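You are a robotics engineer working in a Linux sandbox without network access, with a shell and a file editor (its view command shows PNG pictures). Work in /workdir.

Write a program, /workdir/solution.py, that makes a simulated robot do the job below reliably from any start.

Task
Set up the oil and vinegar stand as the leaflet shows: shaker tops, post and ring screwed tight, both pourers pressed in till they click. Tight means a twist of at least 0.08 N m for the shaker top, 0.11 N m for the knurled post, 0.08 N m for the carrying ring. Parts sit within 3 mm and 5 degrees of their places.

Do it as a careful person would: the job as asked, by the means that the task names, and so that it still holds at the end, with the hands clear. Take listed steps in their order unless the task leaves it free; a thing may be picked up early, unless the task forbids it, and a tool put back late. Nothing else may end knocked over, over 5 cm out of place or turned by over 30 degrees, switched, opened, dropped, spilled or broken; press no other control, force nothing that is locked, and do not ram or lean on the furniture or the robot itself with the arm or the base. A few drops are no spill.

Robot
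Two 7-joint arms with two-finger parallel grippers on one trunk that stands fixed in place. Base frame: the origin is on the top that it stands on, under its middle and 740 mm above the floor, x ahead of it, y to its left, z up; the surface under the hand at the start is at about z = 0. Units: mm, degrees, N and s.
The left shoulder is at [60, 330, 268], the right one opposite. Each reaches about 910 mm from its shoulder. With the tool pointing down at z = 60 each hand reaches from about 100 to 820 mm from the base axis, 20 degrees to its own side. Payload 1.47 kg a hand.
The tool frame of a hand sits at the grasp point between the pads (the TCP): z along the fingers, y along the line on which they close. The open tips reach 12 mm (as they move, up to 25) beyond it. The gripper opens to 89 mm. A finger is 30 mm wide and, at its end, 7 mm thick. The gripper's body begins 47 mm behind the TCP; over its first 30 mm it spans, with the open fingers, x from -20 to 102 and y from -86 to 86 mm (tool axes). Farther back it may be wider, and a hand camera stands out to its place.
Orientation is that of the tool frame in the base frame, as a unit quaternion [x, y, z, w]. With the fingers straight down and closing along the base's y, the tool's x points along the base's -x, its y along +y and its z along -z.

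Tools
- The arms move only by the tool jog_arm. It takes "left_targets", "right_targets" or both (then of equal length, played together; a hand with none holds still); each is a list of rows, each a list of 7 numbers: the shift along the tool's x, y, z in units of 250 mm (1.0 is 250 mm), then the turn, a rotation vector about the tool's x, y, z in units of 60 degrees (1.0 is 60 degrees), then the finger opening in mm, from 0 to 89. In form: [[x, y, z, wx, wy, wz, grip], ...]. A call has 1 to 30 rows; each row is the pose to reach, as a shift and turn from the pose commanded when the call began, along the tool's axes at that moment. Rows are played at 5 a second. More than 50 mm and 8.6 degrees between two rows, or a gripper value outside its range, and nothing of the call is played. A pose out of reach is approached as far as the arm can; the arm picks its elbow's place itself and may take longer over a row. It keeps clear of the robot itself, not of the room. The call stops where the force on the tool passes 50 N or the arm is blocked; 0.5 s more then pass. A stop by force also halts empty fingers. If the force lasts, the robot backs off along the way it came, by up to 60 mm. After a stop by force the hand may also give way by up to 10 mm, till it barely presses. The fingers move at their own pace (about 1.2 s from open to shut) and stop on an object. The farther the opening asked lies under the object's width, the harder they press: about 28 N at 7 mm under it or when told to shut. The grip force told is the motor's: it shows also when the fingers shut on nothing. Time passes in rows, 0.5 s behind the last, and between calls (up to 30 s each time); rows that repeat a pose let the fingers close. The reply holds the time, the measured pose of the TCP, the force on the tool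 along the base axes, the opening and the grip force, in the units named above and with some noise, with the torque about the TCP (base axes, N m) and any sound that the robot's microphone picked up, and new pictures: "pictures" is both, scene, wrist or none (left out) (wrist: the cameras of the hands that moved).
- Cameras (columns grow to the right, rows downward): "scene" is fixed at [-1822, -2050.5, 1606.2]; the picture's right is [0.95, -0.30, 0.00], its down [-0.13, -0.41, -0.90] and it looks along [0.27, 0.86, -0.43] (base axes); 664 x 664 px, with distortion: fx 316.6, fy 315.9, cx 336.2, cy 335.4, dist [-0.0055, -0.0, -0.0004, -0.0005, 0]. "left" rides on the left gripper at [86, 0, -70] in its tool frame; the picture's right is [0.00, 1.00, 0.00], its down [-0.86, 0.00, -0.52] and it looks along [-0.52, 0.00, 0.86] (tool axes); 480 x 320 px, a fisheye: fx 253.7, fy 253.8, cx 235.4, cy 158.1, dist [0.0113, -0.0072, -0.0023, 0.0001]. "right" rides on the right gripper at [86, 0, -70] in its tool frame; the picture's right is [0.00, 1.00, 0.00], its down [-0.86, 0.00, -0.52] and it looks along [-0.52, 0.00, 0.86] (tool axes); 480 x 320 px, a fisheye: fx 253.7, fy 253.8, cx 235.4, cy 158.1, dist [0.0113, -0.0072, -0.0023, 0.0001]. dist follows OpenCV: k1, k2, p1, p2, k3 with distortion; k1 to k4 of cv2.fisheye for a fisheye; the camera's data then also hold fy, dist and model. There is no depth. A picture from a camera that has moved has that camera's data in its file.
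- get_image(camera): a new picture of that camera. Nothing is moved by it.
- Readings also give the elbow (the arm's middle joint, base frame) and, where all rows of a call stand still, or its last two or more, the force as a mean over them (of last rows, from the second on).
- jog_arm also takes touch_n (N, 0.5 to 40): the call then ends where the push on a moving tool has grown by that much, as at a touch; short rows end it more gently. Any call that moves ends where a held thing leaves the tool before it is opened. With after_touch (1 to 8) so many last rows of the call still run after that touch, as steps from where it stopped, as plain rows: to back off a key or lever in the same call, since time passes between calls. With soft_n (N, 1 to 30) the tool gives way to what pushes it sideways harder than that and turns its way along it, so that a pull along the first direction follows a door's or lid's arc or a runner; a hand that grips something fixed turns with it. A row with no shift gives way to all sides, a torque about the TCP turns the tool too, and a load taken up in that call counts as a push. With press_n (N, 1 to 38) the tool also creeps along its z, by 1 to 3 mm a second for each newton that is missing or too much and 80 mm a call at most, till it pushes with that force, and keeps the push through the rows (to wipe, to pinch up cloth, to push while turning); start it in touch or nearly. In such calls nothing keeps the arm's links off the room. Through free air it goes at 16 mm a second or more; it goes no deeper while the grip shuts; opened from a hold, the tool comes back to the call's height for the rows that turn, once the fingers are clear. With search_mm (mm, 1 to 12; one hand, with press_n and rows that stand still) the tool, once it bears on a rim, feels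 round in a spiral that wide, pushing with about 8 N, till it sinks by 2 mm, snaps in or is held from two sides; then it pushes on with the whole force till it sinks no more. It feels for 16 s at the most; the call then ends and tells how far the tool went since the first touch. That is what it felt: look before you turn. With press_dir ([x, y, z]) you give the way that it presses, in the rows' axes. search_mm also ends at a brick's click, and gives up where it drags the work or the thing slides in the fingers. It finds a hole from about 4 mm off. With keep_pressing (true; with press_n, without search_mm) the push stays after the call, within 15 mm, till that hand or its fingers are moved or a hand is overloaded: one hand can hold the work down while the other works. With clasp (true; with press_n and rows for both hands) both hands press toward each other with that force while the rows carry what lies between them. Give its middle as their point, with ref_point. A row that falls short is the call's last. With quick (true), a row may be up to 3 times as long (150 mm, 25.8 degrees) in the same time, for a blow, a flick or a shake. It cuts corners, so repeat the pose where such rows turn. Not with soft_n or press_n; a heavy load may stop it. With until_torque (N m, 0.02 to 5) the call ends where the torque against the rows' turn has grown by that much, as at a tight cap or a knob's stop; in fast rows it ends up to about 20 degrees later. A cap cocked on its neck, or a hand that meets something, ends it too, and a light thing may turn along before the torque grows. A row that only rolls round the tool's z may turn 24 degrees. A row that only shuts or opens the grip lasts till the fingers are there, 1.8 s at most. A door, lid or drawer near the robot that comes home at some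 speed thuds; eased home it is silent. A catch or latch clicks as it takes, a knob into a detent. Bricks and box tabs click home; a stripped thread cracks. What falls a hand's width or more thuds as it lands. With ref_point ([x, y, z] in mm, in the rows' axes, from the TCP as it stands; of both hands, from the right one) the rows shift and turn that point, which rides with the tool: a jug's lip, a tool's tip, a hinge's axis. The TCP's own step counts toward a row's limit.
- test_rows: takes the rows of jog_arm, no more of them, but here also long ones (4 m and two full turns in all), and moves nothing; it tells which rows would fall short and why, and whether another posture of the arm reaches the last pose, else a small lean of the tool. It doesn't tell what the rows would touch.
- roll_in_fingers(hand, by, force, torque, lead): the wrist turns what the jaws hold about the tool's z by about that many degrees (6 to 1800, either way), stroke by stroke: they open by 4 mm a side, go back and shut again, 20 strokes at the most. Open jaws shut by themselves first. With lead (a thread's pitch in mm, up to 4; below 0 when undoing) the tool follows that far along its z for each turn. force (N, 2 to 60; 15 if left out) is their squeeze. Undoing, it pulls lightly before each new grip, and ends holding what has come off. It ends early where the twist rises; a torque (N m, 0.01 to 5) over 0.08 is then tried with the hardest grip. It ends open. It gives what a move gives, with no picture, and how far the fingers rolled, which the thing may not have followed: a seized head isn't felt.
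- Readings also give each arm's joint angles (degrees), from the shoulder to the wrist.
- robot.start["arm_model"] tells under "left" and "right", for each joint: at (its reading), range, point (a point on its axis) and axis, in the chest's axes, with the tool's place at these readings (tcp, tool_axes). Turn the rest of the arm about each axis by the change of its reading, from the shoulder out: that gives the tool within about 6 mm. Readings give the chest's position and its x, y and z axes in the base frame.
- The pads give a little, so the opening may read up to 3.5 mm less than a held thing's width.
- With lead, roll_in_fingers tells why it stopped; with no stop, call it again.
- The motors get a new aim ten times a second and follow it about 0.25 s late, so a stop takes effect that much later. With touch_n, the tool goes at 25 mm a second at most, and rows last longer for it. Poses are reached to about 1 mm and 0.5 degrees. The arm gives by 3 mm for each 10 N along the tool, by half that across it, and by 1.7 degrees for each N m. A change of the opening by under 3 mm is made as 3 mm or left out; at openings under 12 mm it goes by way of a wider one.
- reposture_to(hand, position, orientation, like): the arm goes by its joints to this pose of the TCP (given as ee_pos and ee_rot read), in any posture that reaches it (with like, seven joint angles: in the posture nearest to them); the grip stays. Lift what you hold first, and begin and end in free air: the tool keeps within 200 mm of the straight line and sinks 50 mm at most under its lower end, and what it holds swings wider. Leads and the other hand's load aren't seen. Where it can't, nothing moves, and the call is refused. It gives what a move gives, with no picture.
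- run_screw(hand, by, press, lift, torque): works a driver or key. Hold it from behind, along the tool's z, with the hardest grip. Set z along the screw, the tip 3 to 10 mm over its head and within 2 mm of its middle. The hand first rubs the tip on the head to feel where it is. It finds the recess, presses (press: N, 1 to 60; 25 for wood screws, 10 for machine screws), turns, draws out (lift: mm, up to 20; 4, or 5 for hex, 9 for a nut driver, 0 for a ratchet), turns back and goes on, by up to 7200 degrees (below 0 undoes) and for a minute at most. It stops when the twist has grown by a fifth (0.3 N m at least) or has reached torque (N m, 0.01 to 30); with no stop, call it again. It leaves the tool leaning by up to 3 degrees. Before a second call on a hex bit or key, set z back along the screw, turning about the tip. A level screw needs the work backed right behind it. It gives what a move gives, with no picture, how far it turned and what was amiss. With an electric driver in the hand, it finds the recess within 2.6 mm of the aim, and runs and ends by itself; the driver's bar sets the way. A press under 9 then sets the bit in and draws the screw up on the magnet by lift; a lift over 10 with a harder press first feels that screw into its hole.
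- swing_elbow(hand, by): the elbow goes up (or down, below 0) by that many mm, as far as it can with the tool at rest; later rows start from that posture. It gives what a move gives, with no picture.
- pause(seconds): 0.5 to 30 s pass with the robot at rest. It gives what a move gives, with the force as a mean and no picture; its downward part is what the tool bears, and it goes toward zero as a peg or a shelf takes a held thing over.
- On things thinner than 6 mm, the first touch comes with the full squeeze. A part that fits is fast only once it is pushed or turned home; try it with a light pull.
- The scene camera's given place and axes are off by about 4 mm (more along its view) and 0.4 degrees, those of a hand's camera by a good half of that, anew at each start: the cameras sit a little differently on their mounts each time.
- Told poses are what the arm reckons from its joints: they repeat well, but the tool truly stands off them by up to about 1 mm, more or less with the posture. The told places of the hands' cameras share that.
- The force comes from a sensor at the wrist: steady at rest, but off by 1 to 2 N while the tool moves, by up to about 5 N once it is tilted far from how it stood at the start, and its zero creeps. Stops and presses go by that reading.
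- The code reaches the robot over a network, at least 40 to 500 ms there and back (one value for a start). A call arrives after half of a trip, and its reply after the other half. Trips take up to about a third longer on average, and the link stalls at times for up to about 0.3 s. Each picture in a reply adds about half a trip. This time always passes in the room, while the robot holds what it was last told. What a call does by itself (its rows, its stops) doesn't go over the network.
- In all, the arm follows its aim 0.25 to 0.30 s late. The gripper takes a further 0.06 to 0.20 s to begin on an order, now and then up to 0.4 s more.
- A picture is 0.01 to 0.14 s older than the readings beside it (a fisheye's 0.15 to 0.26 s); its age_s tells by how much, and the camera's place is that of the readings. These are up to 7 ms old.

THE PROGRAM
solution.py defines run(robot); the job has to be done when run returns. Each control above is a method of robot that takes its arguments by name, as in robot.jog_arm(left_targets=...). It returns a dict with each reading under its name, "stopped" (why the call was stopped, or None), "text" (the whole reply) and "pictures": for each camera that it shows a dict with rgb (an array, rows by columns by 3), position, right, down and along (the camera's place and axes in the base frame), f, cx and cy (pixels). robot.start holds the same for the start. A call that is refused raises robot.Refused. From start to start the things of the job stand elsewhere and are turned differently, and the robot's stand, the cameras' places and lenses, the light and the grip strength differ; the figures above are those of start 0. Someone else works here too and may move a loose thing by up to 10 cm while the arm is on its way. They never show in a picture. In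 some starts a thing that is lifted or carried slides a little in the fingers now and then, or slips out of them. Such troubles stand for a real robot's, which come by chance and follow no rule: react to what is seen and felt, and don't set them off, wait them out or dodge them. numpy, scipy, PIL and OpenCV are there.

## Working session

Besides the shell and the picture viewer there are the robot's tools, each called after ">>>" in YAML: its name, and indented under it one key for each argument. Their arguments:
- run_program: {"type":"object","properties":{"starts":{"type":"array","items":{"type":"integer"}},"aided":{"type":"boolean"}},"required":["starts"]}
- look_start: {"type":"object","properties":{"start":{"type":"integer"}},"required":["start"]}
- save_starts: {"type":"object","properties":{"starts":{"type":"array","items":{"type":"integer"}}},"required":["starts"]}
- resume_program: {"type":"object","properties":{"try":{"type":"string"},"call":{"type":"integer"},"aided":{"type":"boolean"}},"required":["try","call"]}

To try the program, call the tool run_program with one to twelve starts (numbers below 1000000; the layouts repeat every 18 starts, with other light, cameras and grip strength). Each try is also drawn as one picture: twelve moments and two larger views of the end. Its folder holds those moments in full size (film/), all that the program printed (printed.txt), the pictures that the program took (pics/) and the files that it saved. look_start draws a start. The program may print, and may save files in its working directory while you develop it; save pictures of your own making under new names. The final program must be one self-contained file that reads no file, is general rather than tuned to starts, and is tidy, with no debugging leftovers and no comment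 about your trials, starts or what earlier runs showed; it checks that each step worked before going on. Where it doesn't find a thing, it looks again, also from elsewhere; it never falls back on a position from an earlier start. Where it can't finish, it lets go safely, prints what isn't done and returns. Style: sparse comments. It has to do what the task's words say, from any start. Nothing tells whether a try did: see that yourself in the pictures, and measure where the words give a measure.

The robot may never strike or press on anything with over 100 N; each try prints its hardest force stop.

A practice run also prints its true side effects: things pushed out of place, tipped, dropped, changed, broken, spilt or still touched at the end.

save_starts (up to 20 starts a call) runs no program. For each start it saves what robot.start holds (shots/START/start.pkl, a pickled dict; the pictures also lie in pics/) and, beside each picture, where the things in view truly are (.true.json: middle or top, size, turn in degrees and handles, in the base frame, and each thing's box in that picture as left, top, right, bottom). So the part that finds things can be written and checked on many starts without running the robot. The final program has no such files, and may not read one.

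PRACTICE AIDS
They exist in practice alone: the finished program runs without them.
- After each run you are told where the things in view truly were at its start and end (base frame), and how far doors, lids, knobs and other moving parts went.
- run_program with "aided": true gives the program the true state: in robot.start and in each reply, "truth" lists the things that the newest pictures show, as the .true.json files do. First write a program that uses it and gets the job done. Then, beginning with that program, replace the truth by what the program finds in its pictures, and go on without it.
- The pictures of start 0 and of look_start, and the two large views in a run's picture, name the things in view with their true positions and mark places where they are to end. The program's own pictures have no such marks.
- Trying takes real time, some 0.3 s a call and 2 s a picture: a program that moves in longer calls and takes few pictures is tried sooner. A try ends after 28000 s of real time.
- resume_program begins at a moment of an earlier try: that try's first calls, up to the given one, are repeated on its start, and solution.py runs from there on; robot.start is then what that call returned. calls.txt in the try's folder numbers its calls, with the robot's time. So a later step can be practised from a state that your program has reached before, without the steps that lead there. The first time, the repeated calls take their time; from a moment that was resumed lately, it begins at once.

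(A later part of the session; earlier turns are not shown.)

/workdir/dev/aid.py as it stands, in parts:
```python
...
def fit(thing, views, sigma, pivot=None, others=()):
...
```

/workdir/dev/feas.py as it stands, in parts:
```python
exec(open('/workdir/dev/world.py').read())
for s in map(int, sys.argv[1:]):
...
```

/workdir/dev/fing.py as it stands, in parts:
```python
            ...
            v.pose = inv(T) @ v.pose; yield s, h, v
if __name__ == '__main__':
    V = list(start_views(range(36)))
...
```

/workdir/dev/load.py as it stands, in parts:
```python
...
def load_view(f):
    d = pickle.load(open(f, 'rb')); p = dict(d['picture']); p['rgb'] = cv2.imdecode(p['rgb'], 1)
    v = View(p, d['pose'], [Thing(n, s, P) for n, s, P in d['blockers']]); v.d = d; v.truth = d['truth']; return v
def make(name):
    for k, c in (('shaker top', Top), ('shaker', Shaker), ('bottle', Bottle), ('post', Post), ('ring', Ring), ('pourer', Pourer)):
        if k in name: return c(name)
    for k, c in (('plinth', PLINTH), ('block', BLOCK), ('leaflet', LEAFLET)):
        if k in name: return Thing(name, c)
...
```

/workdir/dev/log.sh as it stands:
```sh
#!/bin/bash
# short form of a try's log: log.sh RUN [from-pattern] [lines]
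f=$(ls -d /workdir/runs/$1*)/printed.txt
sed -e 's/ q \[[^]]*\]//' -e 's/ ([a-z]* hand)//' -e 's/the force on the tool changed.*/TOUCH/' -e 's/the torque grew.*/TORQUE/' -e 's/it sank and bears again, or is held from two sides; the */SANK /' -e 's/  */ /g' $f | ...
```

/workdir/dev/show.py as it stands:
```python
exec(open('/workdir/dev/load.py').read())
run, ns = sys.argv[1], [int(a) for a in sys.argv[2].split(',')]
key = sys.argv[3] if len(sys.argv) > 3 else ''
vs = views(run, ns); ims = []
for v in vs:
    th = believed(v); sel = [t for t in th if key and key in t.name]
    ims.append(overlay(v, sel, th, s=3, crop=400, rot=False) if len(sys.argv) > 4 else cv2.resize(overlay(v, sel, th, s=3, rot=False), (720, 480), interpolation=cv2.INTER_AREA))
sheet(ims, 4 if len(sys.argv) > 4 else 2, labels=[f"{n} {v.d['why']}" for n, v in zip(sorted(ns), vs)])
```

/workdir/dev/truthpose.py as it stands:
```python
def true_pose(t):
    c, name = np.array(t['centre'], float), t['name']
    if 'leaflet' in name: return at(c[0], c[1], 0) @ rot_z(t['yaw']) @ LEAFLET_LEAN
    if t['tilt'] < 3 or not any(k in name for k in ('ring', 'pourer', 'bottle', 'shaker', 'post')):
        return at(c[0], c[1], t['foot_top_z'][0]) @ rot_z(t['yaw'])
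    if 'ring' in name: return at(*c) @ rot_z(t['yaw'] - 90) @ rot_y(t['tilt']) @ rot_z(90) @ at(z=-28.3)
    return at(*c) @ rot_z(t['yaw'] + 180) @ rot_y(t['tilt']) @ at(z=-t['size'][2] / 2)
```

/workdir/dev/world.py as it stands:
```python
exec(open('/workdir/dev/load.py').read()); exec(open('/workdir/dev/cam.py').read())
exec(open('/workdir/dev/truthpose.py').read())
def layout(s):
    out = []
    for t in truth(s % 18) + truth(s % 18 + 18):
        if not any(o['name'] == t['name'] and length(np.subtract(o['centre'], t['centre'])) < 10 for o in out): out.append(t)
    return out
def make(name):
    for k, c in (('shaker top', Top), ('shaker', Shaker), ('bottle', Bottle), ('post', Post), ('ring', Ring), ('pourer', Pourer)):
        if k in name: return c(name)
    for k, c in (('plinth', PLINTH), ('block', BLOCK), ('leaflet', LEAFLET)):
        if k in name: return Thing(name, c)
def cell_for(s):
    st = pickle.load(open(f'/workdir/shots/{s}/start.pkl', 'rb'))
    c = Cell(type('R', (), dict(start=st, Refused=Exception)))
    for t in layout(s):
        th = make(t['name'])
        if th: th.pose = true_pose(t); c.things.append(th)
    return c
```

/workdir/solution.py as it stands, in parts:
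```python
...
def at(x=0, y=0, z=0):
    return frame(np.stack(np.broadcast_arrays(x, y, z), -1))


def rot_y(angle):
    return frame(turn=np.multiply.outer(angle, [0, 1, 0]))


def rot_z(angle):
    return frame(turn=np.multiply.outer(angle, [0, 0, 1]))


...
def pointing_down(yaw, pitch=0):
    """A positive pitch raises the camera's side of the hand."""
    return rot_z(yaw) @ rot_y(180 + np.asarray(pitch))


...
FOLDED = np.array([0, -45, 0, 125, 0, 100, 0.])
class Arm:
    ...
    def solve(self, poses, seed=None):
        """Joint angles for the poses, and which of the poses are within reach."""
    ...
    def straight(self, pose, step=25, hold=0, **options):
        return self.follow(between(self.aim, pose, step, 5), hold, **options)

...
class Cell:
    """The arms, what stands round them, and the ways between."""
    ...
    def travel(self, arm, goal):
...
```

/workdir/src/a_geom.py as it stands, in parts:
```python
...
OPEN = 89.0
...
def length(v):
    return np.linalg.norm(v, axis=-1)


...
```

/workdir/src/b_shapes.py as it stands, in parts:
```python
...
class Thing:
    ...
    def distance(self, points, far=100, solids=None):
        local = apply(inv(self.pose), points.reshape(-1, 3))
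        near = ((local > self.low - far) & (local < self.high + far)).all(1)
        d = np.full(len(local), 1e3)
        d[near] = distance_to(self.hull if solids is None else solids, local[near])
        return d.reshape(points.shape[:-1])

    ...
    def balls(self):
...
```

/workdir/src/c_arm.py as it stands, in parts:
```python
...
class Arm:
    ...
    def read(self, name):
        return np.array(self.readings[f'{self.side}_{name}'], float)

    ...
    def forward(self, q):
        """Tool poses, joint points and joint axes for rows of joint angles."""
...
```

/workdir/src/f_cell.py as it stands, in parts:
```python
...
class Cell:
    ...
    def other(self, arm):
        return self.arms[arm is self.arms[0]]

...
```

```bash
cd /workdir && grep -h -B1 "REFUSED" runs/024_start*/printed.txt | grep REFUSED | sort | uniq -c | cut -c1-150; grep -h "out of reach," runs/024*/printed.txt | cut -c1-250; grep " r rep" runs/024_start3/printed.txt | tail -1 | cut -c1-100; for s in 3 0 1 2; do echo == $s; grep -v "^ \|^VIEW\|^Trace\|^$" runs/024_start$s/printed.txt | cut -c1-70 | uniq -c | head -14; done; cat > dev/margins.py <<'EOF'
exec(open('/workdir/dev/world.py').read())
def report(c, a, q, oq, w=OPEN):
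    C, R = a.balls(np.array([q], float), w); oc, orr = c.other(a).balls(np.array([oq], float), OPEN)
    D = cdist(C[0], oc[0]) - R[:, None] - orr; i, j = np.unravel_index(D.argmin(), D.shape)
    t = c.trunk.distance(C[0], 300) - R; k = t.argmin()
    o = c.other(a); P = o.forward(np.array([oq], float))[1][0]
    sh = length(C[0] - P[1]) - R
    print(a.side, q, 'arm-arm %.0f (ball %d r%.0f / %d)' % (D.min(), i, R[i], j), 'trunk %.0f (ball %d at %s)' % (t.min(), k, C[0, k].round()), 'to shoulder point %.0f (ball %d)' % (sh.min(), sh.argmin()))
if __name__ == '__main__':
    c = cell_for(3); L, R_ = c.arms
    report(c, L, [85, 35, 1, 112, -56, 115, 154], [-18, -14, 0, 88, 0, 106, 0], 50)
    for q in ([82, 20, 0, 116, 20, 48, 159], [82, 27, 0, 104, 16, 60, 163], [68, 22, 2, 95, 8, 72, 80]): report(c, L, q, [-39, -14, 0, 88, 0, 106, 0], 32)
    print(L.points, R_.points[:2])
EOF
python dev/margins.py
```

```text
      3   REFUSED reposture_to [ 62.  21.   7. 101.   2.  58.  -4.] [80. 52.  0. 63.  0. 65. 31.] [ 180. -341.   88.]
      1   REFUSED reposture_to [ 64.  15.   2. 111.  -1.  54.   7.] [ 78.  35.   0.  64.  -6.  91. -28.] [207. 243. 238.]
      1   REFUSED reposture_to [ 68.  23.   2. 100.   9.  66.  80.] [ 82.  20.   0. 116.  20.  48. 159.] [  88. -181.   88.]
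      1   REFUSED reposture_to [ 74.  17.   4. 123. -16.  86.  92.] [ 83.  41.   0.  97. -34. 135. 132.] [220.  46. 212.]
     10   REFUSED reposture_to [68. 22.  2. 95.  8. 72. 80.] [ 82.  20.   0. 116.  20.  48. 159.] [  88. -181.   88.]
      5   REFUSED reposture_to [68. 22.  2. 95.  8. 72. 80.] [ 82.  27.   0. 104.  16.  60. 163.] [  88. -193.   89.]
  350 l jog3  [292.2  22.6 182.9] q [ 85  35   1 112 -56 115 154] w 50.4 F [ 0.2  0.  -0.7] Tz 0.03  {'left hand out of reach, approached as far as the arm can': 'row 2 (row 2: the arm would meet the other arm; short by 23.0 mm and 0.0 degrees)'}
  352 l jog2  [292.4  22.8 183. ] q [ 85  35   1 112 -56 115 154] w 50.4 F [ 0.3  0.  -0.7] Tz 0.04  {'left hand out of reach, approached as far as the arm can': 'row 1 (row 1: the arm would meet the other arm; short by 20.0 mm and 0.0 degrees)'}
  111 r rep  [ 402.7 -454.1  487.1] q [-19 -14  -1  88   0 106   0] w 44.0 F [-0.3 -0.3 -0.2] Tz 0.0
== 3
      1 screwed shaker top 544.0266231692062 stopped in row 25 (left hand): th
      1 screwed shaker top 541.8533836816142 stopped in row 24 (left hand): th
      1 the knurled post is not where it was
      1 screwed knurled post 1080.1374401485957 stopped in row 17 (left hand):
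      1 reposture_to was refused: it found no way there; nothing moved
      1 out of reach
      1 <run_path>.Trouble: out of reach
      1 During handling of the above exception, another exception occurred:
      1 <run_path>.Trouble: out of reach
      1 cpu 7.3783888
== 0
      1 the salt shaker is not where it was
      1 reposture_to was refused: it found no way there; nothing moved
      1 screwed shaker top 541.5194656555051 stopped in row 24 (left hand): th
      3 reposture_to was refused: it found no way there; nothing moved
      1 screwed shaker top 544.8175790768341 stopped in row 24 (left hand): th
      1 screwed knurled post 1074.4995035557326 stopped in row 16 (left hand):
      1 screwed carrying ring 1086.2642401648484 stopped in row 15 (left hand)
     16 reposture_to was refused: it found no way there; nothing moved
      1 giving up at pourer
      1 cpu 11.907939628
== 1
      1 screwed shaker top 542.9999774868436 stopped in row 24 (left hand): th
      1 screwed shaker top 542.3325571647545 stopped in row 25 (right hand): t
      1 screwed knurled post 1077.225688915801 stopped in row 16 (right hand):
      1 stopped (left hand): the held thing left the tool; the commanded pose 
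     14 no way to take hold of the carrying ring
      1 giving up at carrying ring
      1 cpu 33.659309011
== 2
      1 screwed shaker top 543.4473873619168 stopped in row 25 (right hand): t
      1 screwed shaker top 541.061777077227 stopped in row 24 (right hand): th
      1 screwed knurled post 1084.376895363269 stopped in row 19 (left hand): 
      1 screwed carrying ring 1086.8275827429418 stopped in row 24 (left hand)
     15 the plinth is not where it was
      1 giving up at pourer
      1 cpu 12.733436847999998
left [85, 35, 1, 112, -56, 115, 154] arm-arm 144 (ball 0 r55 / 8) trunk 54 (ball 3 at [ 87. -20. 405.]) to shoulder point 149 (ball 0)
left [82, 20, 0, 116, 20, 48, 159] arm-arm 79 (ball 42 r45 / 8) trunk 48 (ball 37 at [ 112. -217.  184.]) to shoulder point 119 (ball 40)
left [82, 27, 0, 104, 16, 60, 163] arm-arm 52 (ball 42 r45 / 8) trunk 24 (ball 37 at [ 110. -244.  179.]) to shoulder point 89 (ball 40)
left [68, 22, 2, 95, 8, 72, 80] arm-arm 135 (ball 9 r52 / 8) trunk 121 (ball 8 at [ 81. 279. 404.]) to shoulder point 165 (ball 37)
[[ 60.13 329.78 268.2 ]
 [ 60.13 329.78 268.2 ]
 [ -4.14 393.4  546.9 ]
 [ 36.25 363.89 563.  ]
 [316.56 152.47 558.2 ]
 [316.56 152.47 558.2 ]
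 [376.74 106.15 461.1 ]] [[  59.87 -330.22  268.2 ]
 [  59.87 -330.22  268.2 ]]
```

```bash
cd /workdir && cat > dev/t6.py <<'EOF'

np.set_printoptions(precision=0, suppress=True, linewidth=200)
def run(robot):
    import pickle
    c = Cell(robot); L, R = c.arms; out = []
    print(L.limits.T)
    for a in c.arms: a.straight(at(z=max(0, 340 - a.aim[2, 3])) @ a.aim, step=40)
    c.floor = 200
    c.travel(L, FOLDED); c.travel(R, np.array([-39, -14, 0, 88, 0, 106, 0.]))
    c.floor = 60
    def probe(a, P, d):
        q, ok = a.solve(P)
        if not ok[0]: return print('no ik', P[:3, 3])
        try: c.travel(a, q[0])
        except Trouble as e: return print(e, P[:3, 3])
        try: a.straight(at(*d) @ P, step=20); why = 'reached'
        except Trouble as e: why = [v for k, v in a.readings.items() if 'out of reach' in k][-1][:90] if 'reach' in str(e) else str(e)
        out.append((a.side, a.joints, c.other(a).joints, why, a.pose)); pickle.dump(out, open('probe.pkl', 'wb'))
        try: a.straight(P, step=40)
        except Trouble as e: print('back', e)
    for yaw in (0, 90, 150):
        for z in (120, 300):
            probe(L, at(260, -60, z) @ pointing_down(yaw + 180), [-240, 60, 0])
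    for yaw in (0, 90, 200):
        for z in (100, 200):
            probe(L, at(230, -200, z) @ pointing_down(yaw + 180), [-170, -130, 0])
    for yaw in (0, 120, 240):
        probe(L, at(200, 130, 150) @ pointing_down(yaw), [-140, 200, 0])
        probe(L, at(330, -250, 380) @ pointing_down(yaw), [0, -300, 0])
    for yaw in (120, 150, 90):
        probe(L, at(400, 60, 230) @ rot_z(yaw - 90) @ rot_y(90) @ rot_z(180), [-250, 0, 0])
    c.travel(L, np.array([-39, -14, 0, 88, 0, 106, 0.]))
    for yaw in (0, 90, 180, 270):
        probe(R, at(200, -190, 90) @ pointing_down(yaw), [-200, 0, 0])
EOF
cat src/[a-f]_*.py dev/t6.py > solution.py
```

```text
(no output)
```

>>> run_program:
  starts: [3]

```text
start 3: the program ran to its end; ended at 142 s after 68 calls; force stops 0; side effects: none; picture: runs/025_start3/film.png
truly, at the start (base frame, mm): salt shaker middle [440.0, -34.0, 29.0], turned 135.0 degrees; pepper shaker middle [413.0, 78.0, 29.0], turned 157.0 degrees; oil bottle middle [339.0, 270.0, 58.0], turned 158.0 degrees; vinegar bottle middle [395.0, 381.0, 58.0], turned -55.0 degrees; shaker top middle [126.0, -165.0, 9.0], turned -25.0 degrees; shaker top middle [212.0, -271.0, 9.0], turned -120.0 degrees; knurled post middle [358.0, -142.0, 75.0], turned -94.0 degrees; carrying ring middle [172.0, -12.0, 7.0], turned 73.0 degrees; pourer middle [542.0, -191.0, 11.0], turned -102.0 degrees; pourer middle [210.0, -130.0, 11.0], turned 128.0 degrees; fittings block middle [353.0, -202.0, 10.0], turned -94.0 degrees; marble plinth middle [305.0, 50.0, 20.0], turned -90.0 degrees; leaflet middle [636.0, 133.0, 133.0], turned -92.0 degrees
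truly, at the end (base frame, mm): salt shaker middle [440.0, -34.0, 29.0], turned 135.0 degrees; pepper shaker middle [413.0, 78.0, 29.0], turned 157.0 degrees; oil bottle middle [339.0, 270.0, 58.0], turned 158.0 degrees; vinegar bottle middle [395.0, 381.0, 58.0], turned -55.0 degrees; shaker top middle [126.0, -165.0, 9.0], turned -25.0 degrees; shaker top middle [212.0, -271.0, 9.0], turned -120.0 degrees; knurled post middle [358.0, -142.0, 75.0], turned -94.0 degrees; carrying ring middle [172.0, -12.0, 7.0], turned 73.0 degrees; pourer middle [542.0, -191.0, 11.0], turned -102.0 degrees; pourer middle [210.0, -130.0, 11.0], turned 128.0 degrees
[[-171. -112. -171.    1. -171.   12. -171.]
 [ 171.  114.  171.  177.  171.  174.  171.]]
reposture_to was refused: it found no way there; nothing moved [ 230. -200.  200.]
no ik [ 330. -250.  380.]
no ik [ 330. -250.  380.]
no ik [ 330. -250.  380.]
no ik [ 200. -190.   90.]
no ik [ 200. -190.   90.]
no ik [ 200. -190.   90.]
no ik [ 200. -190.   90.]
```

```bash
cd /workdir && cat > /tmp/p.py <<'EOF'
__name__='x'
exec(open('/workdir/dev/margins.py').read())
c=cell_for(3)
np.set_printoptions(precision=0)
for side,q,oq,why,P in pickle.load(open(sorted(glob.glob('/workdir/runs/*/probe.pkl'))[-1],'rb')):
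    print(P[:3,3], why.split(':')[-1][:45], end=' | '); report(c,c.arms[side=='right'],np.round(q),oq)
EOF
python /tmp/p.py
```

```text
[ 48.  -7. 120.]  the arm would meet the robot's body; short b | left [ 75. -16.  18. 153.   7.  43.  87.] arm-arm 193 (ball 42 r45 / 8) trunk -34 (ball 37 at [  7.  -5. 216.]) to shoulder point 251 (ball 20)
[ 20.   1. 300.] reached | left [ 72. -31.  20. 132.  10.  78.  87.] arm-arm 157 (ball 20 r16 / 8) trunk -4 (ball 37 at [-20.   2. 399.]) to shoulder point 259 (ball 20)
[ 81. -14. 120.]  the arm would meet the robot's body; short b | left [ 71. -14.  16. 151.   6.  43. 172.] arm-arm 186 (ball 42 r45 / 8) trunk -21 (ball 33 at [  4. -15. 179.]) to shoulder point 258 (ball 37)
[ 37.  -4. 300.]  the arm would meet the robot's body; short b | left [ 71. -30.  18. 132.   9.  77. 175.] arm-arm 175 (ball 37 r24 / 8) trunk -28 (ball 33 at [-37.  -4. 358.]) to shoulder point 293 (ball 37)
[ 36.  -4. 121.]  the arm would meet the robot's body; short b | left [  76.  -17.   19.  153.    8.   44. -122.] arm-arm 194 (ball 42 r45 / 8) trunk -27 (ball 35 at [ 22. -22. 229.]) to shoulder point 269 (ball 33)
[ 20.  -0. 299.] reached | left [  73.  -31.   19.  132.   10.   77. -123.] arm-arm 168 (ball 33 r16 / 8) trunk -8 (ball 34 at [  3. -27. 370.]) to shoulder point 276 (ball 33)
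[ 195. -227.  100.]  the arm would meet the other arm; short by 1 | left [ 75.  28.   2. 101.  -1.  51.  77.] arm-arm 75 (ball 42 r45 / 8) trunk 61 (ball 37 at [ 153. -230.  201.]) to shoulder point 118 (ball 40)
[ 211. -215.  200.]  the arm would meet the other arm; short by 1 | left [72. 20.  3. 96. -1. 64. 75.] arm-arm 91 (ball 41 r42 / 8) trunk 95 (ball 13 at [ 201. -268.  205.]) to shoulder point 139 (ball 37)
[ 197. -225.  101.]  the arm would meet the other arm; short by 1 | left [ 76.  27.   0. 102.  -0.  51. 166.] arm-arm 82 (ball 42 r45 / 8) trunk 55 (ball 33 at [ 122. -224.  164.]) to shoulder point 126 (ball 40)
[ 222. -206.  200.]  the arm would meet the other arm; short by 9 | left [ 73.  18.   0.  98.  -0.  64. 163.] arm-arm 108 (ball 41 r42 / 8) trunk 97 (ball 33 at [ 148. -204.  264.]) to shoulder point 138 (ball 33)
[ 196. -226.  100.]  the arm would meet the other arm; short by 1 | left [ 74.  28.   3. 102.  -2.  51. -82.] arm-arm 79 (ball 42 r45 / 8) trunk 15 (ball 38 at [ 109. -254.  173.]) to shoulder point 107 (ball 38)
[132. 226. 150.]  the arm would meet the robot's body; short b | left [  56.  -90.   -1.  180.   -1.   90. -125.] arm-arm 427 (ball 33 r16 / 8) trunk 10 (ball 20 at [133. 302. 212.]) to shoulder point 474 (ball 33)
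[132. 227. 150.]  the arm would meet the robot's body; short b | left [ 54. -90.   1. 180.   1.  90.  -6.] arm-arm 422 (ball 38 r24 / 8) trunk 28 (ball 37 at [113. 260. 252.]) to shoulder point 472 (ball 38)
[138. 218. 149.]  the arm would meet the robot's body; short b | left [ 53. -85.   2. 180.   2.  86. 113.] arm-arm 425 (ball 42 r45 / 8) trunk 4 (ball 33 at [ 71. 258. 207.]) to shoulder point 497 (ball 37)
[216.  60. 230.]  the arm would meet the robot's body; short b | left [ 32.  47.  78. 129. -65. 146. 175.] arm-arm 152 (ball 0 r55 / 8) trunk -17 (ball 0 at [ -1. -56. 306.]) to shoulder point 225 (ball 9)
[149.  60. 230.] reached | left [117.  30. -22. 110. -27. 124. 152.] arm-arm 87 (ball 0 r55 / 8) trunk -29 (ball 3 at [-19.   4. 448.]) to shoulder point 137 (ball 42)
[157.  60. 230.]  the arm would meet the robot's body; short b | left [ 35. -27.  87. 154. -50.  84. 143.] arm-arm 263 (ball 20 r16 / 8) trunk -10 (ball 40 at [ -1.  58. 231.]) to shoulder point 300 (ball 20)
```

```bash
cd /workdir && python - <<'EOF'
s=open('dev/t6.py').read()
s=s[:s.index("    for yaw in (0, 90, 150):")]+'''    c.floor = 20
    for tilt in (0, 20, 40, 60):
        for z in (60, 120):
            probe(L, at(60, -330, z) @ rot_z(50) @ at(230) @ pointing_down(0, tilt), [-130 * .643, -130 * .766, 0])
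    for tilt in (70, 90):
        probe(L, at(60, -330, 200) @ rot_z(50) @ at(260) @ rot_z(90) @ pointing_down(0, tilt), [-160 * .643, -160 * .766, 0])
    for y, z in ((-150, 330), (-150, 420)):
        probe(L, at(330, y, z) @ pointing_down(200, 20), [0, -300, 0])
'''
s=s.replace("step=20","step=10").replace("print(L.limits.T)","print(robot.start['arm_model']['left']['range'])")
open('dev/t6.py','w').write(s)
EOF
cat src/[a-f]_*.py dev/t6.py > solution.py; python - <<'EOF'
exec(open('/workdir/dev/world.py').read())
for s in range(18):
    L=layout(s)
    for t in L:
        if any(k in t['name'] for k in ('shaker','bottle','post','ring','pourer')):
            d=min(np.hypot(t['centre'][0]-60,t['centre'][1]-y) for y in (330,-330))
            if d<200 or np.hypot(*t['centre'][:2])<170: print(s,t['name'],t['centre'],round(d), round(np.hypot(*t['centre'][:2])))
EOF
```

```text
0 shaker top [257.0, -326.0, 9.0] 197 415
0 shaker top [180.0, -341.0, 9.0] 121 386
0 pourer [125.0, -161.0, 11.0] 181 204
0 pourer [67.0, -185.0, 11.0] 145 197
1 oil bottle [27.0, 148.0, 58.0] 185 150
1 vinegar bottle [143.0, 48.0, 58.0] 294 151
1 carrying ring [208.0, -196.0, 7.0] 200 286
2 shaker top [95.0, 143.0, 9.0] 190 172
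3 shaker top [126.0, -165.0, 9.0] 178 208
3 shaker top [212.0, -271.0, 9.0] 163 344
4 salt shaker [126.0, -180.0, 29.0] 164 220
4 shaker top [123.0, 3.0, 9.0] 333 123
5 vinegar bottle [164.0, -44.0, 58.0] 304 170
6 salt shaker [97.0, -135.0, 29.0] 198 166
6 oil bottle [145.0, 26.0, 58.0] 316 147
6 shaker top [200.0, -208.0, 9.0] 186 289
7 salt shaker [92.0, -86.0, 29.0] 246 126
7 vinegar bottle [52.0, 106.0, 58.0] 224 118
7 shaker top [184.0, -194.0, 9.0] 184 267
8 salt shaker [199.0, 226.0, 29.0] 174 301
8 oil bottle [77.0, -105.0, 58.0] 226 130
8 vinegar bottle [101.0, 138.0, 58.0] 196 171
9 oil bottle [78.0, 80.0, 58.0] 251 112
10 shaker top [183.0, -311.0, 9.0] 124 361
11 pepper shaker [72.0, 63.0, 29.0] 267 96
11 oil bottle [79.0, -131.0, 58.0] 200 153
11 vinegar bottle [159.0, 243.0, 58.0] 132 290
12 pepper shaker [196.0, 253.0, 29.0] 156 320
12 oil bottle [166.0, -34.0, 58.0] 314 169
13 salt shaker [71.0, -115.0, 29.0] 215 135
13 pepper shaker [142.0, 210.0, 29.0] 145 254
14 salt shaker [107.0, 3.0, 29.0] 330 107
15 pepper shaker [100.0, 32.0, 29.0] 301 105
15 vinegar bottle [218.0, 215.0, 58.0] 195 306
15 pourer [92.0, -199.0, 11.0] 135 219
17 salt shaker [143.0, -167.0, 29.0] 183 220
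17 vinegar bottle [126.0, 42.0, 58.0] 295 133
```

>>> run_program:
  starts: [2]

```text
start 2: the program crashed; ended at 12 s after 6 calls; force stops 1, the hardest at 61 N; side effects: none; picture: runs/026_start2/film.png
truly, at the start (base frame, mm): salt shaker middle [464.0, -151.0, 29.0], turned -47.0 degrees; pepper shaker middle [757.0, 67.0, 29.0], turned -20.0 degrees; oil bottle middle [603.0, 94.0, 58.0], turned 79.0 degrees; vinegar bottle middle [772.0, -163.0, 58.0], turned 92.0 degrees; shaker top middle [320.0, 112.0, 9.0], turned 26.0 degrees; shaker top middle [95.0, 143.0, 9.0], turned -91.0 degrees; knurled post middle [267.0, -93.0, 75.0], turned -172.0 degrees; carrying ring middle [488.0, 142.0, 7.0], turned 97.0 degrees; pourer middle [287.0, -6.0, 11.0], turned 161.0 degrees; pourer middle [232.0, 11.0, 11.0], turned 95.0 degrees; marble plinth middle [450.0, -5.0, 20.0], turned -180.0 degrees; leaflet middle [516.0, -364.0, 133.0], turned -178.0 degrees; fittings block middle [208.0, -101.0, 10.0], turned -172.0 degrees
truly, at the end (base frame, mm): salt shaker middle [464.0, -151.0, 29.0], turned -47.0 degrees; pepper shaker middle [757.0, 67.0, 29.0], turned -20.0 degrees; oil bottle middle [603.0, 94.0, 58.0], turned 79.0 degrees; vinegar bottle middle [772.0, -163.0, 58.0], turned 92.0 degrees; shaker top middle [320.0, 112.0, 9.0], turned 26.0 degrees; shaker top middle [95.0, 143.0, 9.0], turned -91.0 degrees; knurled post middle [267.0, -93.0, 75.0], turned -172.0 degrees; carrying ring middle [488.0, 142.0, 7.0], turned 97.0 degrees; pourer middle [287.0, -6.0, 11.0], turned 161.0 degrees; pourer middle [232.0, 11.0, 11.0], turned 95.0 degrees; leaflet middle [516.0, -364.0, 133.0], turned -178.0 degrees
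[[-175.0, 175.0], [-116.0, 118.0], [-175.0, 175.0], [-3.0, 181.0], [-175.0, 175.0], [-95.0, 178.0], [-175.0, 175.0]]
Traceback (most recent call last):
  File "solution.py", line 835, in run
    c.travel(L, FOLDED); c.travel(R, np.array([-39, -14, 0, 88, 0, 106, 0.]))
                         ~~~~~~~~^^^^^^^^^^^^^^^^^^^^^^^^^^^^^^^^^^^^^^^^^^^^
  File "solution.py", line 721, in travel
    arm.repose(stop)
    ~~~~~~~~~~^^^^^^
  File "solution.py", line 414, in repose
    raise Trouble(reply['stopped'])
<run_path>.Trouble: stopped (right hand): the force on the tool passed its limit at 61 N (the readings are from after the stop); the commanded pose is now the measured one
```

```bash
cd /workdir && sed -i "s/print(P\[:3,3\], /print(P[:3,3], 'r %.0f'%np.hypot(P[0,3]-60,P[1,3]+330), 'tilt %.0f'%angle_between(P[:3,2],-UP), /" /tmp/p.py && python /tmp/p.py
```

```text
[ 48.  -7. 120.] r 323 tilt 0  the arm would meet the robot's body; short b | left [ 75. -16.  18. 153.   7.  43.  87.] arm-arm 193 (ball 42 r45 / 8) trunk -34 (ball 37 at [  7.  -5. 216.]) to shoulder point 251 (ball 20)
[ 20.   1. 300.] r 333 tilt 0 reached | left [ 72. -31.  20. 132.  10.  78.  87.] arm-arm 157 (ball 20 r16 / 8) trunk -4 (ball 37 at [-20.   2. 399.]) to shoulder point 259 (ball 20)
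[ 81. -14. 120.] r 316 tilt 0  the arm would meet the robot's body; short b | left [ 71. -14.  16. 151.   6.  43. 172.] arm-arm 186 (ball 42 r45 / 8) trunk -21 (ball 33 at [  4. -15. 179.]) to shoulder point 258 (ball 37)
[ 37.  -4. 300.] r 326 tilt 0  the arm would meet the robot's body; short b | left [ 71. -30.  18. 132.   9.  77. 175.] arm-arm 175 (ball 37 r24 / 8) trunk -28 (ball 33 at [-37.  -4. 358.]) to shoulder point 293 (ball 37)
[ 36.  -4. 121.] r 327 tilt 0  the arm would meet the robot's body; short b | left [  76.  -17.   19.  153.    8.   44. -122.] arm-arm 194 (ball 42 r45 / 8) trunk -27 (ball 35 at [ 22. -22. 229.]) to shoulder point 269 (ball 33)
[ 20.  -0. 299.] r 332 tilt 0 reached | left [  73.  -31.   19.  132.   10.   77. -123.] arm-arm 168 (ball 33 r16 / 8) trunk -8 (ball 34 at [  3. -27. 370.]) to shoulder point 276 (ball 33)
[ 195. -227.  100.] r 170 tilt 0  the arm would meet the other arm; short by 1 | left [ 75.  28.   2. 101.  -1.  51.  77.] arm-arm 75 (ball 42 r45 / 8) trunk 61 (ball 37 at [ 153. -230.  201.]) to shoulder point 118 (ball 40)
[ 211. -215.  200.] r 190 tilt 0  the arm would meet the other arm; short by 1 | left [72. 20.  3. 96. -1. 64. 75.] arm-arm 91 (ball 41 r42 / 8) trunk 95 (ball 13 at [ 201. -268.  205.]) to shoulder point 139 (ball 37)
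[ 197. -225.  101.] r 173 tilt 0  the arm would meet the other arm; short by 1 | left [ 76.  27.   0. 102.  -0.  51. 166.] arm-arm 82 (ball 42 r45 / 8) trunk 55 (ball 33 at [ 122. -224.  164.]) to shoulder point 126 (ball 40)
[ 222. -206.  200.] r 203 tilt 0  the arm would meet the other arm; short by 9 | left [ 73.  18.   0.  98.  -0.  64. 163.] arm-arm 108 (ball 41 r42 / 8) trunk 97 (ball 33 at [ 148. -204.  264.]) to shoulder point 138 (ball 33)
[ 196. -226.  100.] r 171 tilt 0  the arm would meet the other arm; short by 1 | left [ 74.  28.   3. 102.  -2.  51. -82.] arm-arm 79 (ball 42 r45 / 8) trunk 15 (ball 38 at [ 109. -254.  173.]) to shoulder point 107 (ball 38)
[132. 226. 150.] r 561 tilt 0  the arm would meet the robot's body; short b | left [  56.  -90.   -1.  180.   -1.   90. -125.] arm-arm 427 (ball 33 r16 / 8) trunk 10 (ball 20 at [133. 302. 212.]) to shoulder point 474 (ball 33)
[132. 227. 150.] r 562 tilt 0  the arm would meet the robot's body; short b | left [ 54. -90.   1. 180.   1.  90.  -6.] arm-arm 422 (ball 38 r24 / 8) trunk 28 (ball 37 at [113. 260. 252.]) to shoulder point 472 (ball 38)
[138. 218. 149.] r 554 tilt 0  the arm would meet the robot's body; short b | left [ 53. -85.   2. 180.   2.  86. 113.] arm-arm 425 (ball 42 r45 / 8) trunk 4 (ball 33 at [ 71. 258. 207.]) to shoulder point 497 (ball 37)
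[216.  60. 230.] r 420 tilt 90  the arm would meet the robot's body; short b | left [ 32.  47.  78. 129. -65. 146. 175.] arm-arm 152 (ball 0 r55 / 8) trunk -17 (ball 0 at [ -1. -56. 306.]) to shoulder point 225 (ball 9)
[149.  60. 230.] r 401 tilt 90 reached | left [117.  30. -22. 110. -27. 124. 152.] arm-arm 87 (ball 0 r55 / 8) trunk -29 (ball 3 at [-19.   4. 448.]) to shoulder point 137 (ball 42)
[157.  60. 230.] r 402 tilt 90  the arm would meet the robot's body; short b | left [ 35. -27.  87. 154. -50.  84. 143.] arm-arm 263 (ball 20 r16 / 8) trunk -10 (ball 40 at [ -1.  58. 231.]) to shoulder point 300 (ball 20)
```

>>> run_program:
  starts: [3]
  aided: true

```text
start 3: the program ran to its end; ended at 80 s after 49 calls; force stops 0; side effects: none; picture: runs/027_start3/film.png
truly, at the start (base frame, mm): salt shaker middle [440.0, -34.0, 29.0], turned 135.0 degrees; pepper shaker middle [413.0, 78.0, 29.0], turned 157.0 degrees; oil bottle middle [339.0, 270.0, 58.0], turned 158.0 degrees; vinegar bottle middle [395.0, 381.0, 58.0], turned -55.0 degrees; shaker top middle [126.0, -165.0, 9.0], turned -25.0 degrees; shaker top middle [212.0, -271.0, 9.0], turned -120.0 degrees; knurled post middle [358.0, -142.0, 75.0], turned -94.0 degrees; carrying ring middle [172.0, -12.0, 7.0], turned 73.0 degrees; pourer middle [542.0, -191.0, 11.0], turned -102.0 degrees; pourer middle [210.0, -130.0, 11.0], turned 128.0 degrees; fittings block middle [353.0, -202.0, 10.0], turned -94.0 degrees; marble plinth middle [305.0, 50.0, 20.0], turned -90.0 degrees; leaflet middle [636.0, 133.0, 133.0], turned -92.0 degrees
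truly, at the end (base frame, mm): salt shaker middle [440.0, -34.0, 29.0], turned 135.0 degrees; pepper shaker middle [413.0, 78.0, 29.0], turned 157.0 degrees; oil bottle middle [339.0, 270.0, 58.0], turned 158.0 degrees; vinegar bottle middle [395.0, 381.0, 58.0], turned -55.0 degrees; shaker top middle [126.0, -165.0, 9.0], turned -25.0 degrees; shaker top middle [212.0, -271.0, 9.0], turned -120.0 degrees; knurled post middle [358.0, -142.0, 75.0], turned -94.0 degrees; carrying ring middle [172.0, -12.0, 7.0], turned 73.0 degrees; pourer middle [542.0, -191.0, 11.0], turned -102.0 degrees; pourer middle [210.0, -130.0, 11.0], turned 128.0 degrees; fittings block middle [353.0, -202.0, 10.0], turned -94.0 degrees
[[-175.0, 175.0], [-116.0, 118.0], [-175.0, 175.0], [-3.0, 181.0], [-175.0, 175.0], [-95.0, 178.0], [-175.0, 175.0]]
```

```bash
cd /workdir && python /tmp/p.py | cut -c1-230
```

```text
[ 175. -193.   59.] r 179 tilt 0  the arm would meet the other arm; short by 5 | left [ 74.  26.   4. 113.  -3.  42. -50.] arm-arm 98 (ball 42 r45 / 8) trunk 16 (ball 38 at [ 116. -258.  132.]) to shoulder point 136 (ball 42)
[ 190. -175.  120.] r 202 tilt 0  the arm would meet the other arm; short by 9 | left [ 74.  17.   2. 114.  -1.  49. -54.] arm-arm 95 (ball 42 r45 / 8) trunk 36 (ball 38 at [ 130. -242.  200.]) to shoulder point 107 (ball 38)
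[ 148. -225.   60.] r 137 tilt 20  the arm would meet the robot's body; short b | left [ 78.  25.   0. 117.  34.  29. -81.] arm-arm 137 (ball 9 r52 / 8) trunk 4 (ball 38 at [ 112. -269.  169.]) to shoulder point 104 (ball 38)
[ 192. -173.  120.] r 205 tilt 20  the arm would meet the other arm; short by 3 | left [ 70.  12.   0. 124.  30.  37. -82.] arm-arm 149 (ball 38 r24 / 8) trunk 78 (ball 38 at [ 162. -216.  230.]) to shoulder point 134 (ball 38)
[ 124. -254.   60.] r 100 tilt 40 reached | left [  72.   28.    6.  116.   72.   30. -116.] arm-arm 152 (ball 0 r55 / 8) trunk 9 (ball 38 at [ 114. -265.  179.]) to shoulder point 99 (ball 38)
[ 167. -203.  120.] r 166 tilt 40  the arm would meet the other arm; short by 1 | left [  67.   15.    3.  124.   65.   37. -113.] arm-arm 138 (ball 38 r24 / 8) trunk 77 (ball 38 at [ 158. -217.  242.]) to shoulder point 128 (ball
[ 124. -254.   60.] r 99 tilt 60 reached | left [  61.   32.   11.  117.   96.   44. -145.] arm-arm 173 (ball 38 r24 / 8) trunk 41 (ball 12 at [  78. -236.   67.]) to shoulder point 127 (ball 38)
[ 139. -236.  120.] r 123 tilt 60  the arm would meet the other arm; short by 5 | left [  59.   22.   10.  122.   90.   47. -137.] arm-arm 139 (ball 38 r24 / 8) trunk 61 (ball 25 at [ 164. -279.  125.]) to shoulder point 125 (ball
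[ 172. -196.  200.] r 174 tilt 70  the arm would meet the other arm; short by 8 | left [  84.    5.    9.  136. -106.   52.  139.] arm-arm 112 (ball 38 r24 / 8) trunk -18 (ball 42 at [ -7. -47. 286.]) to shoulder point 109 (ball 2
[ 221. -137.  200.] r 251 tilt 90  the arm would meet the robot's body; short b | left [  88.    6.    4.  151. -125.   76.  161.] arm-arm 198 (ball 38 r24 / 8) trunk -30 (ball 42 at [ 31.  25. 197.]) to shoulder point 188 (ball 2
[ 330. -269.  330.] r 276 tilt 20  the arm is stretched; short by 7.0 mm and 0. | left [ 74.  53.  -3.  22. -18. 104.  88.] arm-arm 82 (ball 0 r55 / 6) trunk 88 (ball 8 at [ 92. 217. 356.]) to shoulder point 234 (ball 37)
[ 329. -212.  420.] r 294 tilt 20  the arm is stretched; short by 7.0 mm and 0. | left [ 73.  46.  -0.  19. -22. 114.  83.] arm-arm 94 (ball 42 r45 / 3) trunk 96 (ball 8 at [ 91. 229. 370.]) to shoulder point 298 (ball 37)
```

```bash
cd /workdir && python dev/show.py 024_start1 28,29 ring; cp /tmp/m.png /tmp/m1.png; python dev/show.py 024_start2 64,66 bottle; python -c "
import cv2,numpy as np
cv2.imwrite('/tmp/m.png',np.vstack([cv2.imread('/tmp/m1.png'),cv2.imread('/tmp/m.png')]))"; dev/log.sh 024_start0 "" 400 | grep -B12 -A3 "salt shaker is not"; dev/log.sh 024_start3 "" 400 | grep -B4 "post is not"
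```

```text
 30 r rep [560.5 -33.2 270.5] w 88.8 F [ 0.1 -0.4 0.2] Tz 0.00 
 31 r rep [ 567.7 -210.4 270.4] w 88.8 F [-0.2 0. 0.2] Tz 0.01 
VIEW 7 search right cpu 1
 34 r rep [325.9 -72.4 210.5] w 88.8 F [-0.2 -0.5 -0.1] Tz -0.02 
VIEW 8 search right cpu 1
 found shaker top [180.0, -341.0, 9.0] 0
 found pourer [67.0, -185.0, 11.0] 90
 found pourer [125.0, -161.0, 11.0] 90
 38 r jog1 [325.1 -72. 210.4] w 60.0 F [-0.2 -0.5 0.1] Tz -0.02 
 40 r rep [272.2 147.9 112. ] w 60.0 F [ 0.3 -0.4 0.2] Tz 0.00 
VIEW 9 pick right cpu 1
 fit salt shaker 0.07 moved [0.7 3.8 0. ] [ 0. 0. -3.7] truth [231.0, 216.0, 29.0] -30.0 0 err [ 41.7 -64.2 -0.5]
the salt shaker is not where it was
 46 r jog2 [272.4 148. 152.1] w 60.0 F [0.2 0. 0.2] Tz -0.01 
 48 r jog1 [272.5 148.1 152.1] w 88.8 F [0.1 0. 0.2] Tz -0.01 
 REFUSED reposture_to [ 64. 15. 2. 111. -1. 54. 7.] [ 78. 35. 0. 64. -6. 91. -28.] [207. 243. 238.]
 231 l jog1 [269.9 3.8 155. ] w 44.4 F [0.2 0. 0.4] Tz -0.01 
 233 l rep [ 358.6 -142.1 199. ] w 44.4 F [-0.2 0.2 0.2] Tz 0.00 
VIEW 25 pick left cpu 5
 fit knurled post 0.26 moved [ 0.4 -0.5 0. ] [0. 0. 0.] truth [358.0, -142.0, 75.0] -94.0 0 err [ 0.4 -0.5 -0.3]
the knurled post is not where it was
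```

View /tmp/m.png

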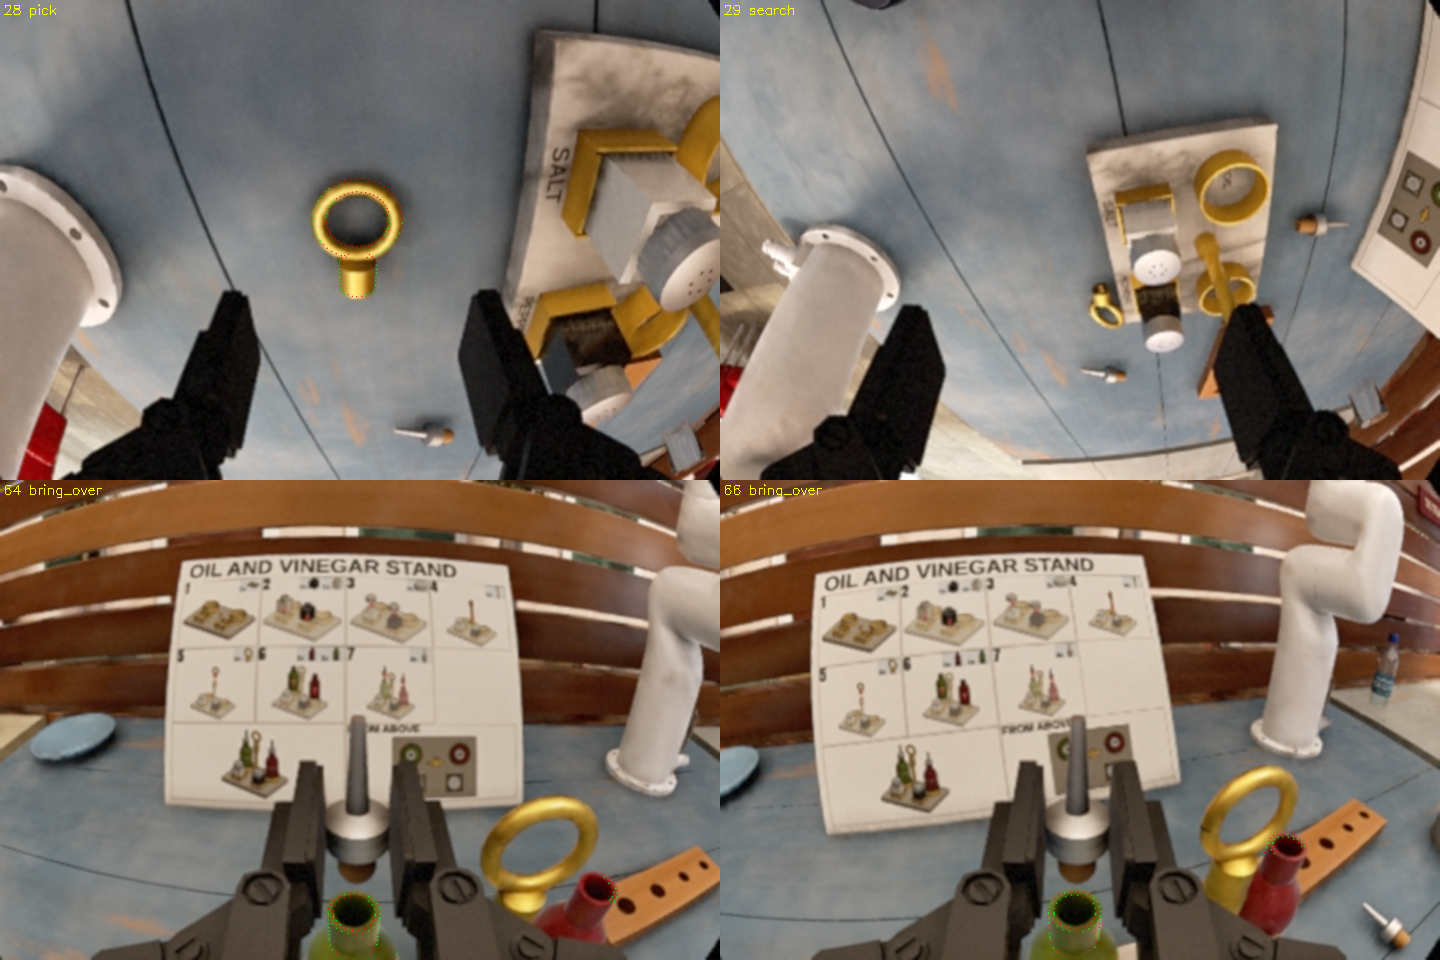

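```bash
cd /workdir && cat > dev/replay.py <<'EOF'
exec(open('/workdir/dev/load.py').read())
import collections
def cases(runs):
    for r in runs:
        for d in sorted(glob.glob(f'/workdir/runs/{r}*')):
            if not os.path.exists(d + '/fits.pkl'): continue
            cache = {}
            for k, f in enumerate(pickle.load(open(d + '/fits.pkl', 'rb'))):
                if f['view'] not in cache: cache = {f['view']: load_view(f"{d}/v{f['view']:03d}.pkl")}
                v = cache[f['view']]; th = make(f['name']); th.pose = f['before']; oth = []
                for n, P in f['others']: o = make(n); o.pose = P; oth.append(o)
                ts = [t for t in v.truth if th.name in t['name']]
                if ts: yield d[-11:], f, v, th, oth, min(ts, key=lambda t: length(t['centre'] - th.middle))
if __name__ == '__main__':
    if os.environ.get('PATCH'): exec(open(os.environ['PATCH']).read())
    S = collections.defaultdict(list); rng = np.random.default_rng(1); t0 = time.time(); seen = collections.Counter()
    for d, f, v, th, oth, t in cases(sys.argv[1:]):
        key = th.name.split()[-1] + ' ' + ('held' if f['held'] else v.d['why'][:5])
        seen[d, key] += 1
        if length(t['centre'] - th.middle) > 8 or seen[d, key] > 4: continue
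        u = fit(th, [v], f['sigma'], f['pivot'], oth); e = th.middle - t['centre']
        a = rng.uniform(0, 6.3); th.pose = at(*(rng.uniform(25, 70) * np.array([np.cos(a), np.sin(a), 0]))) @ f['before']
        w = fit(th, [v], f['sigma'], None, oth) if not f['held'] else 0
        S[key].append([u, length(e[:2]), w])
    for k in sorted(S):
        a = np.array(S[k]); print(f'{k:16s} n {len(a):2d} support min {a[:,0].min():.2f} mean {a[:,0].mean():.2f}  err mean {a[:,1].mean():.2f} max {a[:,1].max():.1f}  absent mean {a[:,2].mean():.2f} max {a[:,2].max():.2f}')
    a = np.vstack(list(S.values())); print('all', a.mean(0), time.time() - t0)
EOF
python dev/replay.py 024
```

```text
bottle check     n  4 support min 0.69 mean 0.75  err mean 0.99 max 1.6  absent mean 0.28 max 0.44
bottle held      n  4 support min 0.51 mean 0.59  err mean 0.87 max 1.7  absent mean 0.00 max 0.00
bottle pick      n  4 support min 0.65 mean 0.70  err mean 0.98 max 1.8  absent mean 0.18 max 0.24
plinth bring     n 16 support min 0.80 mean 0.88  err mean 0.84 max 1.6  absent mean 0.14 max 0.38
plinth check     n 16 support min 0.74 mean 0.85  err mean 0.92 max 1.8  absent mean 0.13 max 0.31
plinth screw     n 14 support min 0.83 mean 0.88  err mean 1.02 max 2.1  absent mean 0.16 max 0.35
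post bring       n  3 support min 0.44 mean 0.58  err mean 1.43 max 1.7  absent mean 0.00 max 0.01
post check       n  8 support min 0.50 mean 0.57  err mean 0.77 max 1.3  absent mean 0.05 max 0.09
post held        n  4 support min 0.35 mean 0.49  err mean 1.60 max 2.8  absent mean 0.00 max 0.00
post pick        n  5 support min 0.28 mean 0.33  err mean 1.03 max 1.3  absent mean 0.06 max 0.21
post screw       n  4 support min 0.40 mean 0.50  err mean 0.59 max 0.8  absent mean 0.05 max 0.12
pourer held      n  4 support min 0.72 mean 0.76  err mean 0.52 max 0.9  absent mean 0.00 max 0.00
pourer pick      n  1 support min 0.73 mean 0.73  err mean 0.38 max 0.4  absent mean 0.17 max 0.17
ring check       n  4 support min 0.35 mean 0.52  err mean 1.52 max 2.7  absent mean 0.11 max 0.23
ring held        n  3 support min 0.47 mean 0.52  err mean 0.45 max 0.8  absent mean 0.00 max 0.00
ring pick        n  4 support min 0.73 mean 0.85  err mean 1.02 max 1.8  absent mean 0.00 max 0.00
ring screw       n  2 support min 0.39 mean 0.43  err mean 1.54 max 1.9  absent mean 0.10 max 0.12
shaker bring     n  8 support min 0.56 mean 0.70  err mean 0.89 max 1.5  absent mean 0.13 max 0.21
shaker check     n  8 support min 0.70 mean 0.81  err mean 0.93 max 1.5  absent mean 0.17 max 0.28
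shaker held      n  8 support min 0.44 mean 0.70  err mean 0.56 max 0.9  absent mean 0.00 max 0.00
shaker pick      n  8 support min 0.62 mean 0.82  err mean 1.03 max 1.8  absent mean 0.13 max 0.21
top check        n 16 support min 0.63 mean 0.80  err mean 1.00 max 1.9  absent mean 0.21 max 0.51
top held         n  8 support min 0.62 mean 0.68  err mean 1.29 max 2.2  absent mean 0.00 max 0.00
top pick         n  8 support min 0.42 mean 0.58  err mean 1.30 max 1.9  absent mean 0.07 max 0.18
top screw        n  8 support min 0.68 mean 0.72  err mean 0.96 max 1.3  absent mean 0.12 max 0.33
all [0.73 0.97 0.11] 11.412402629852295
```

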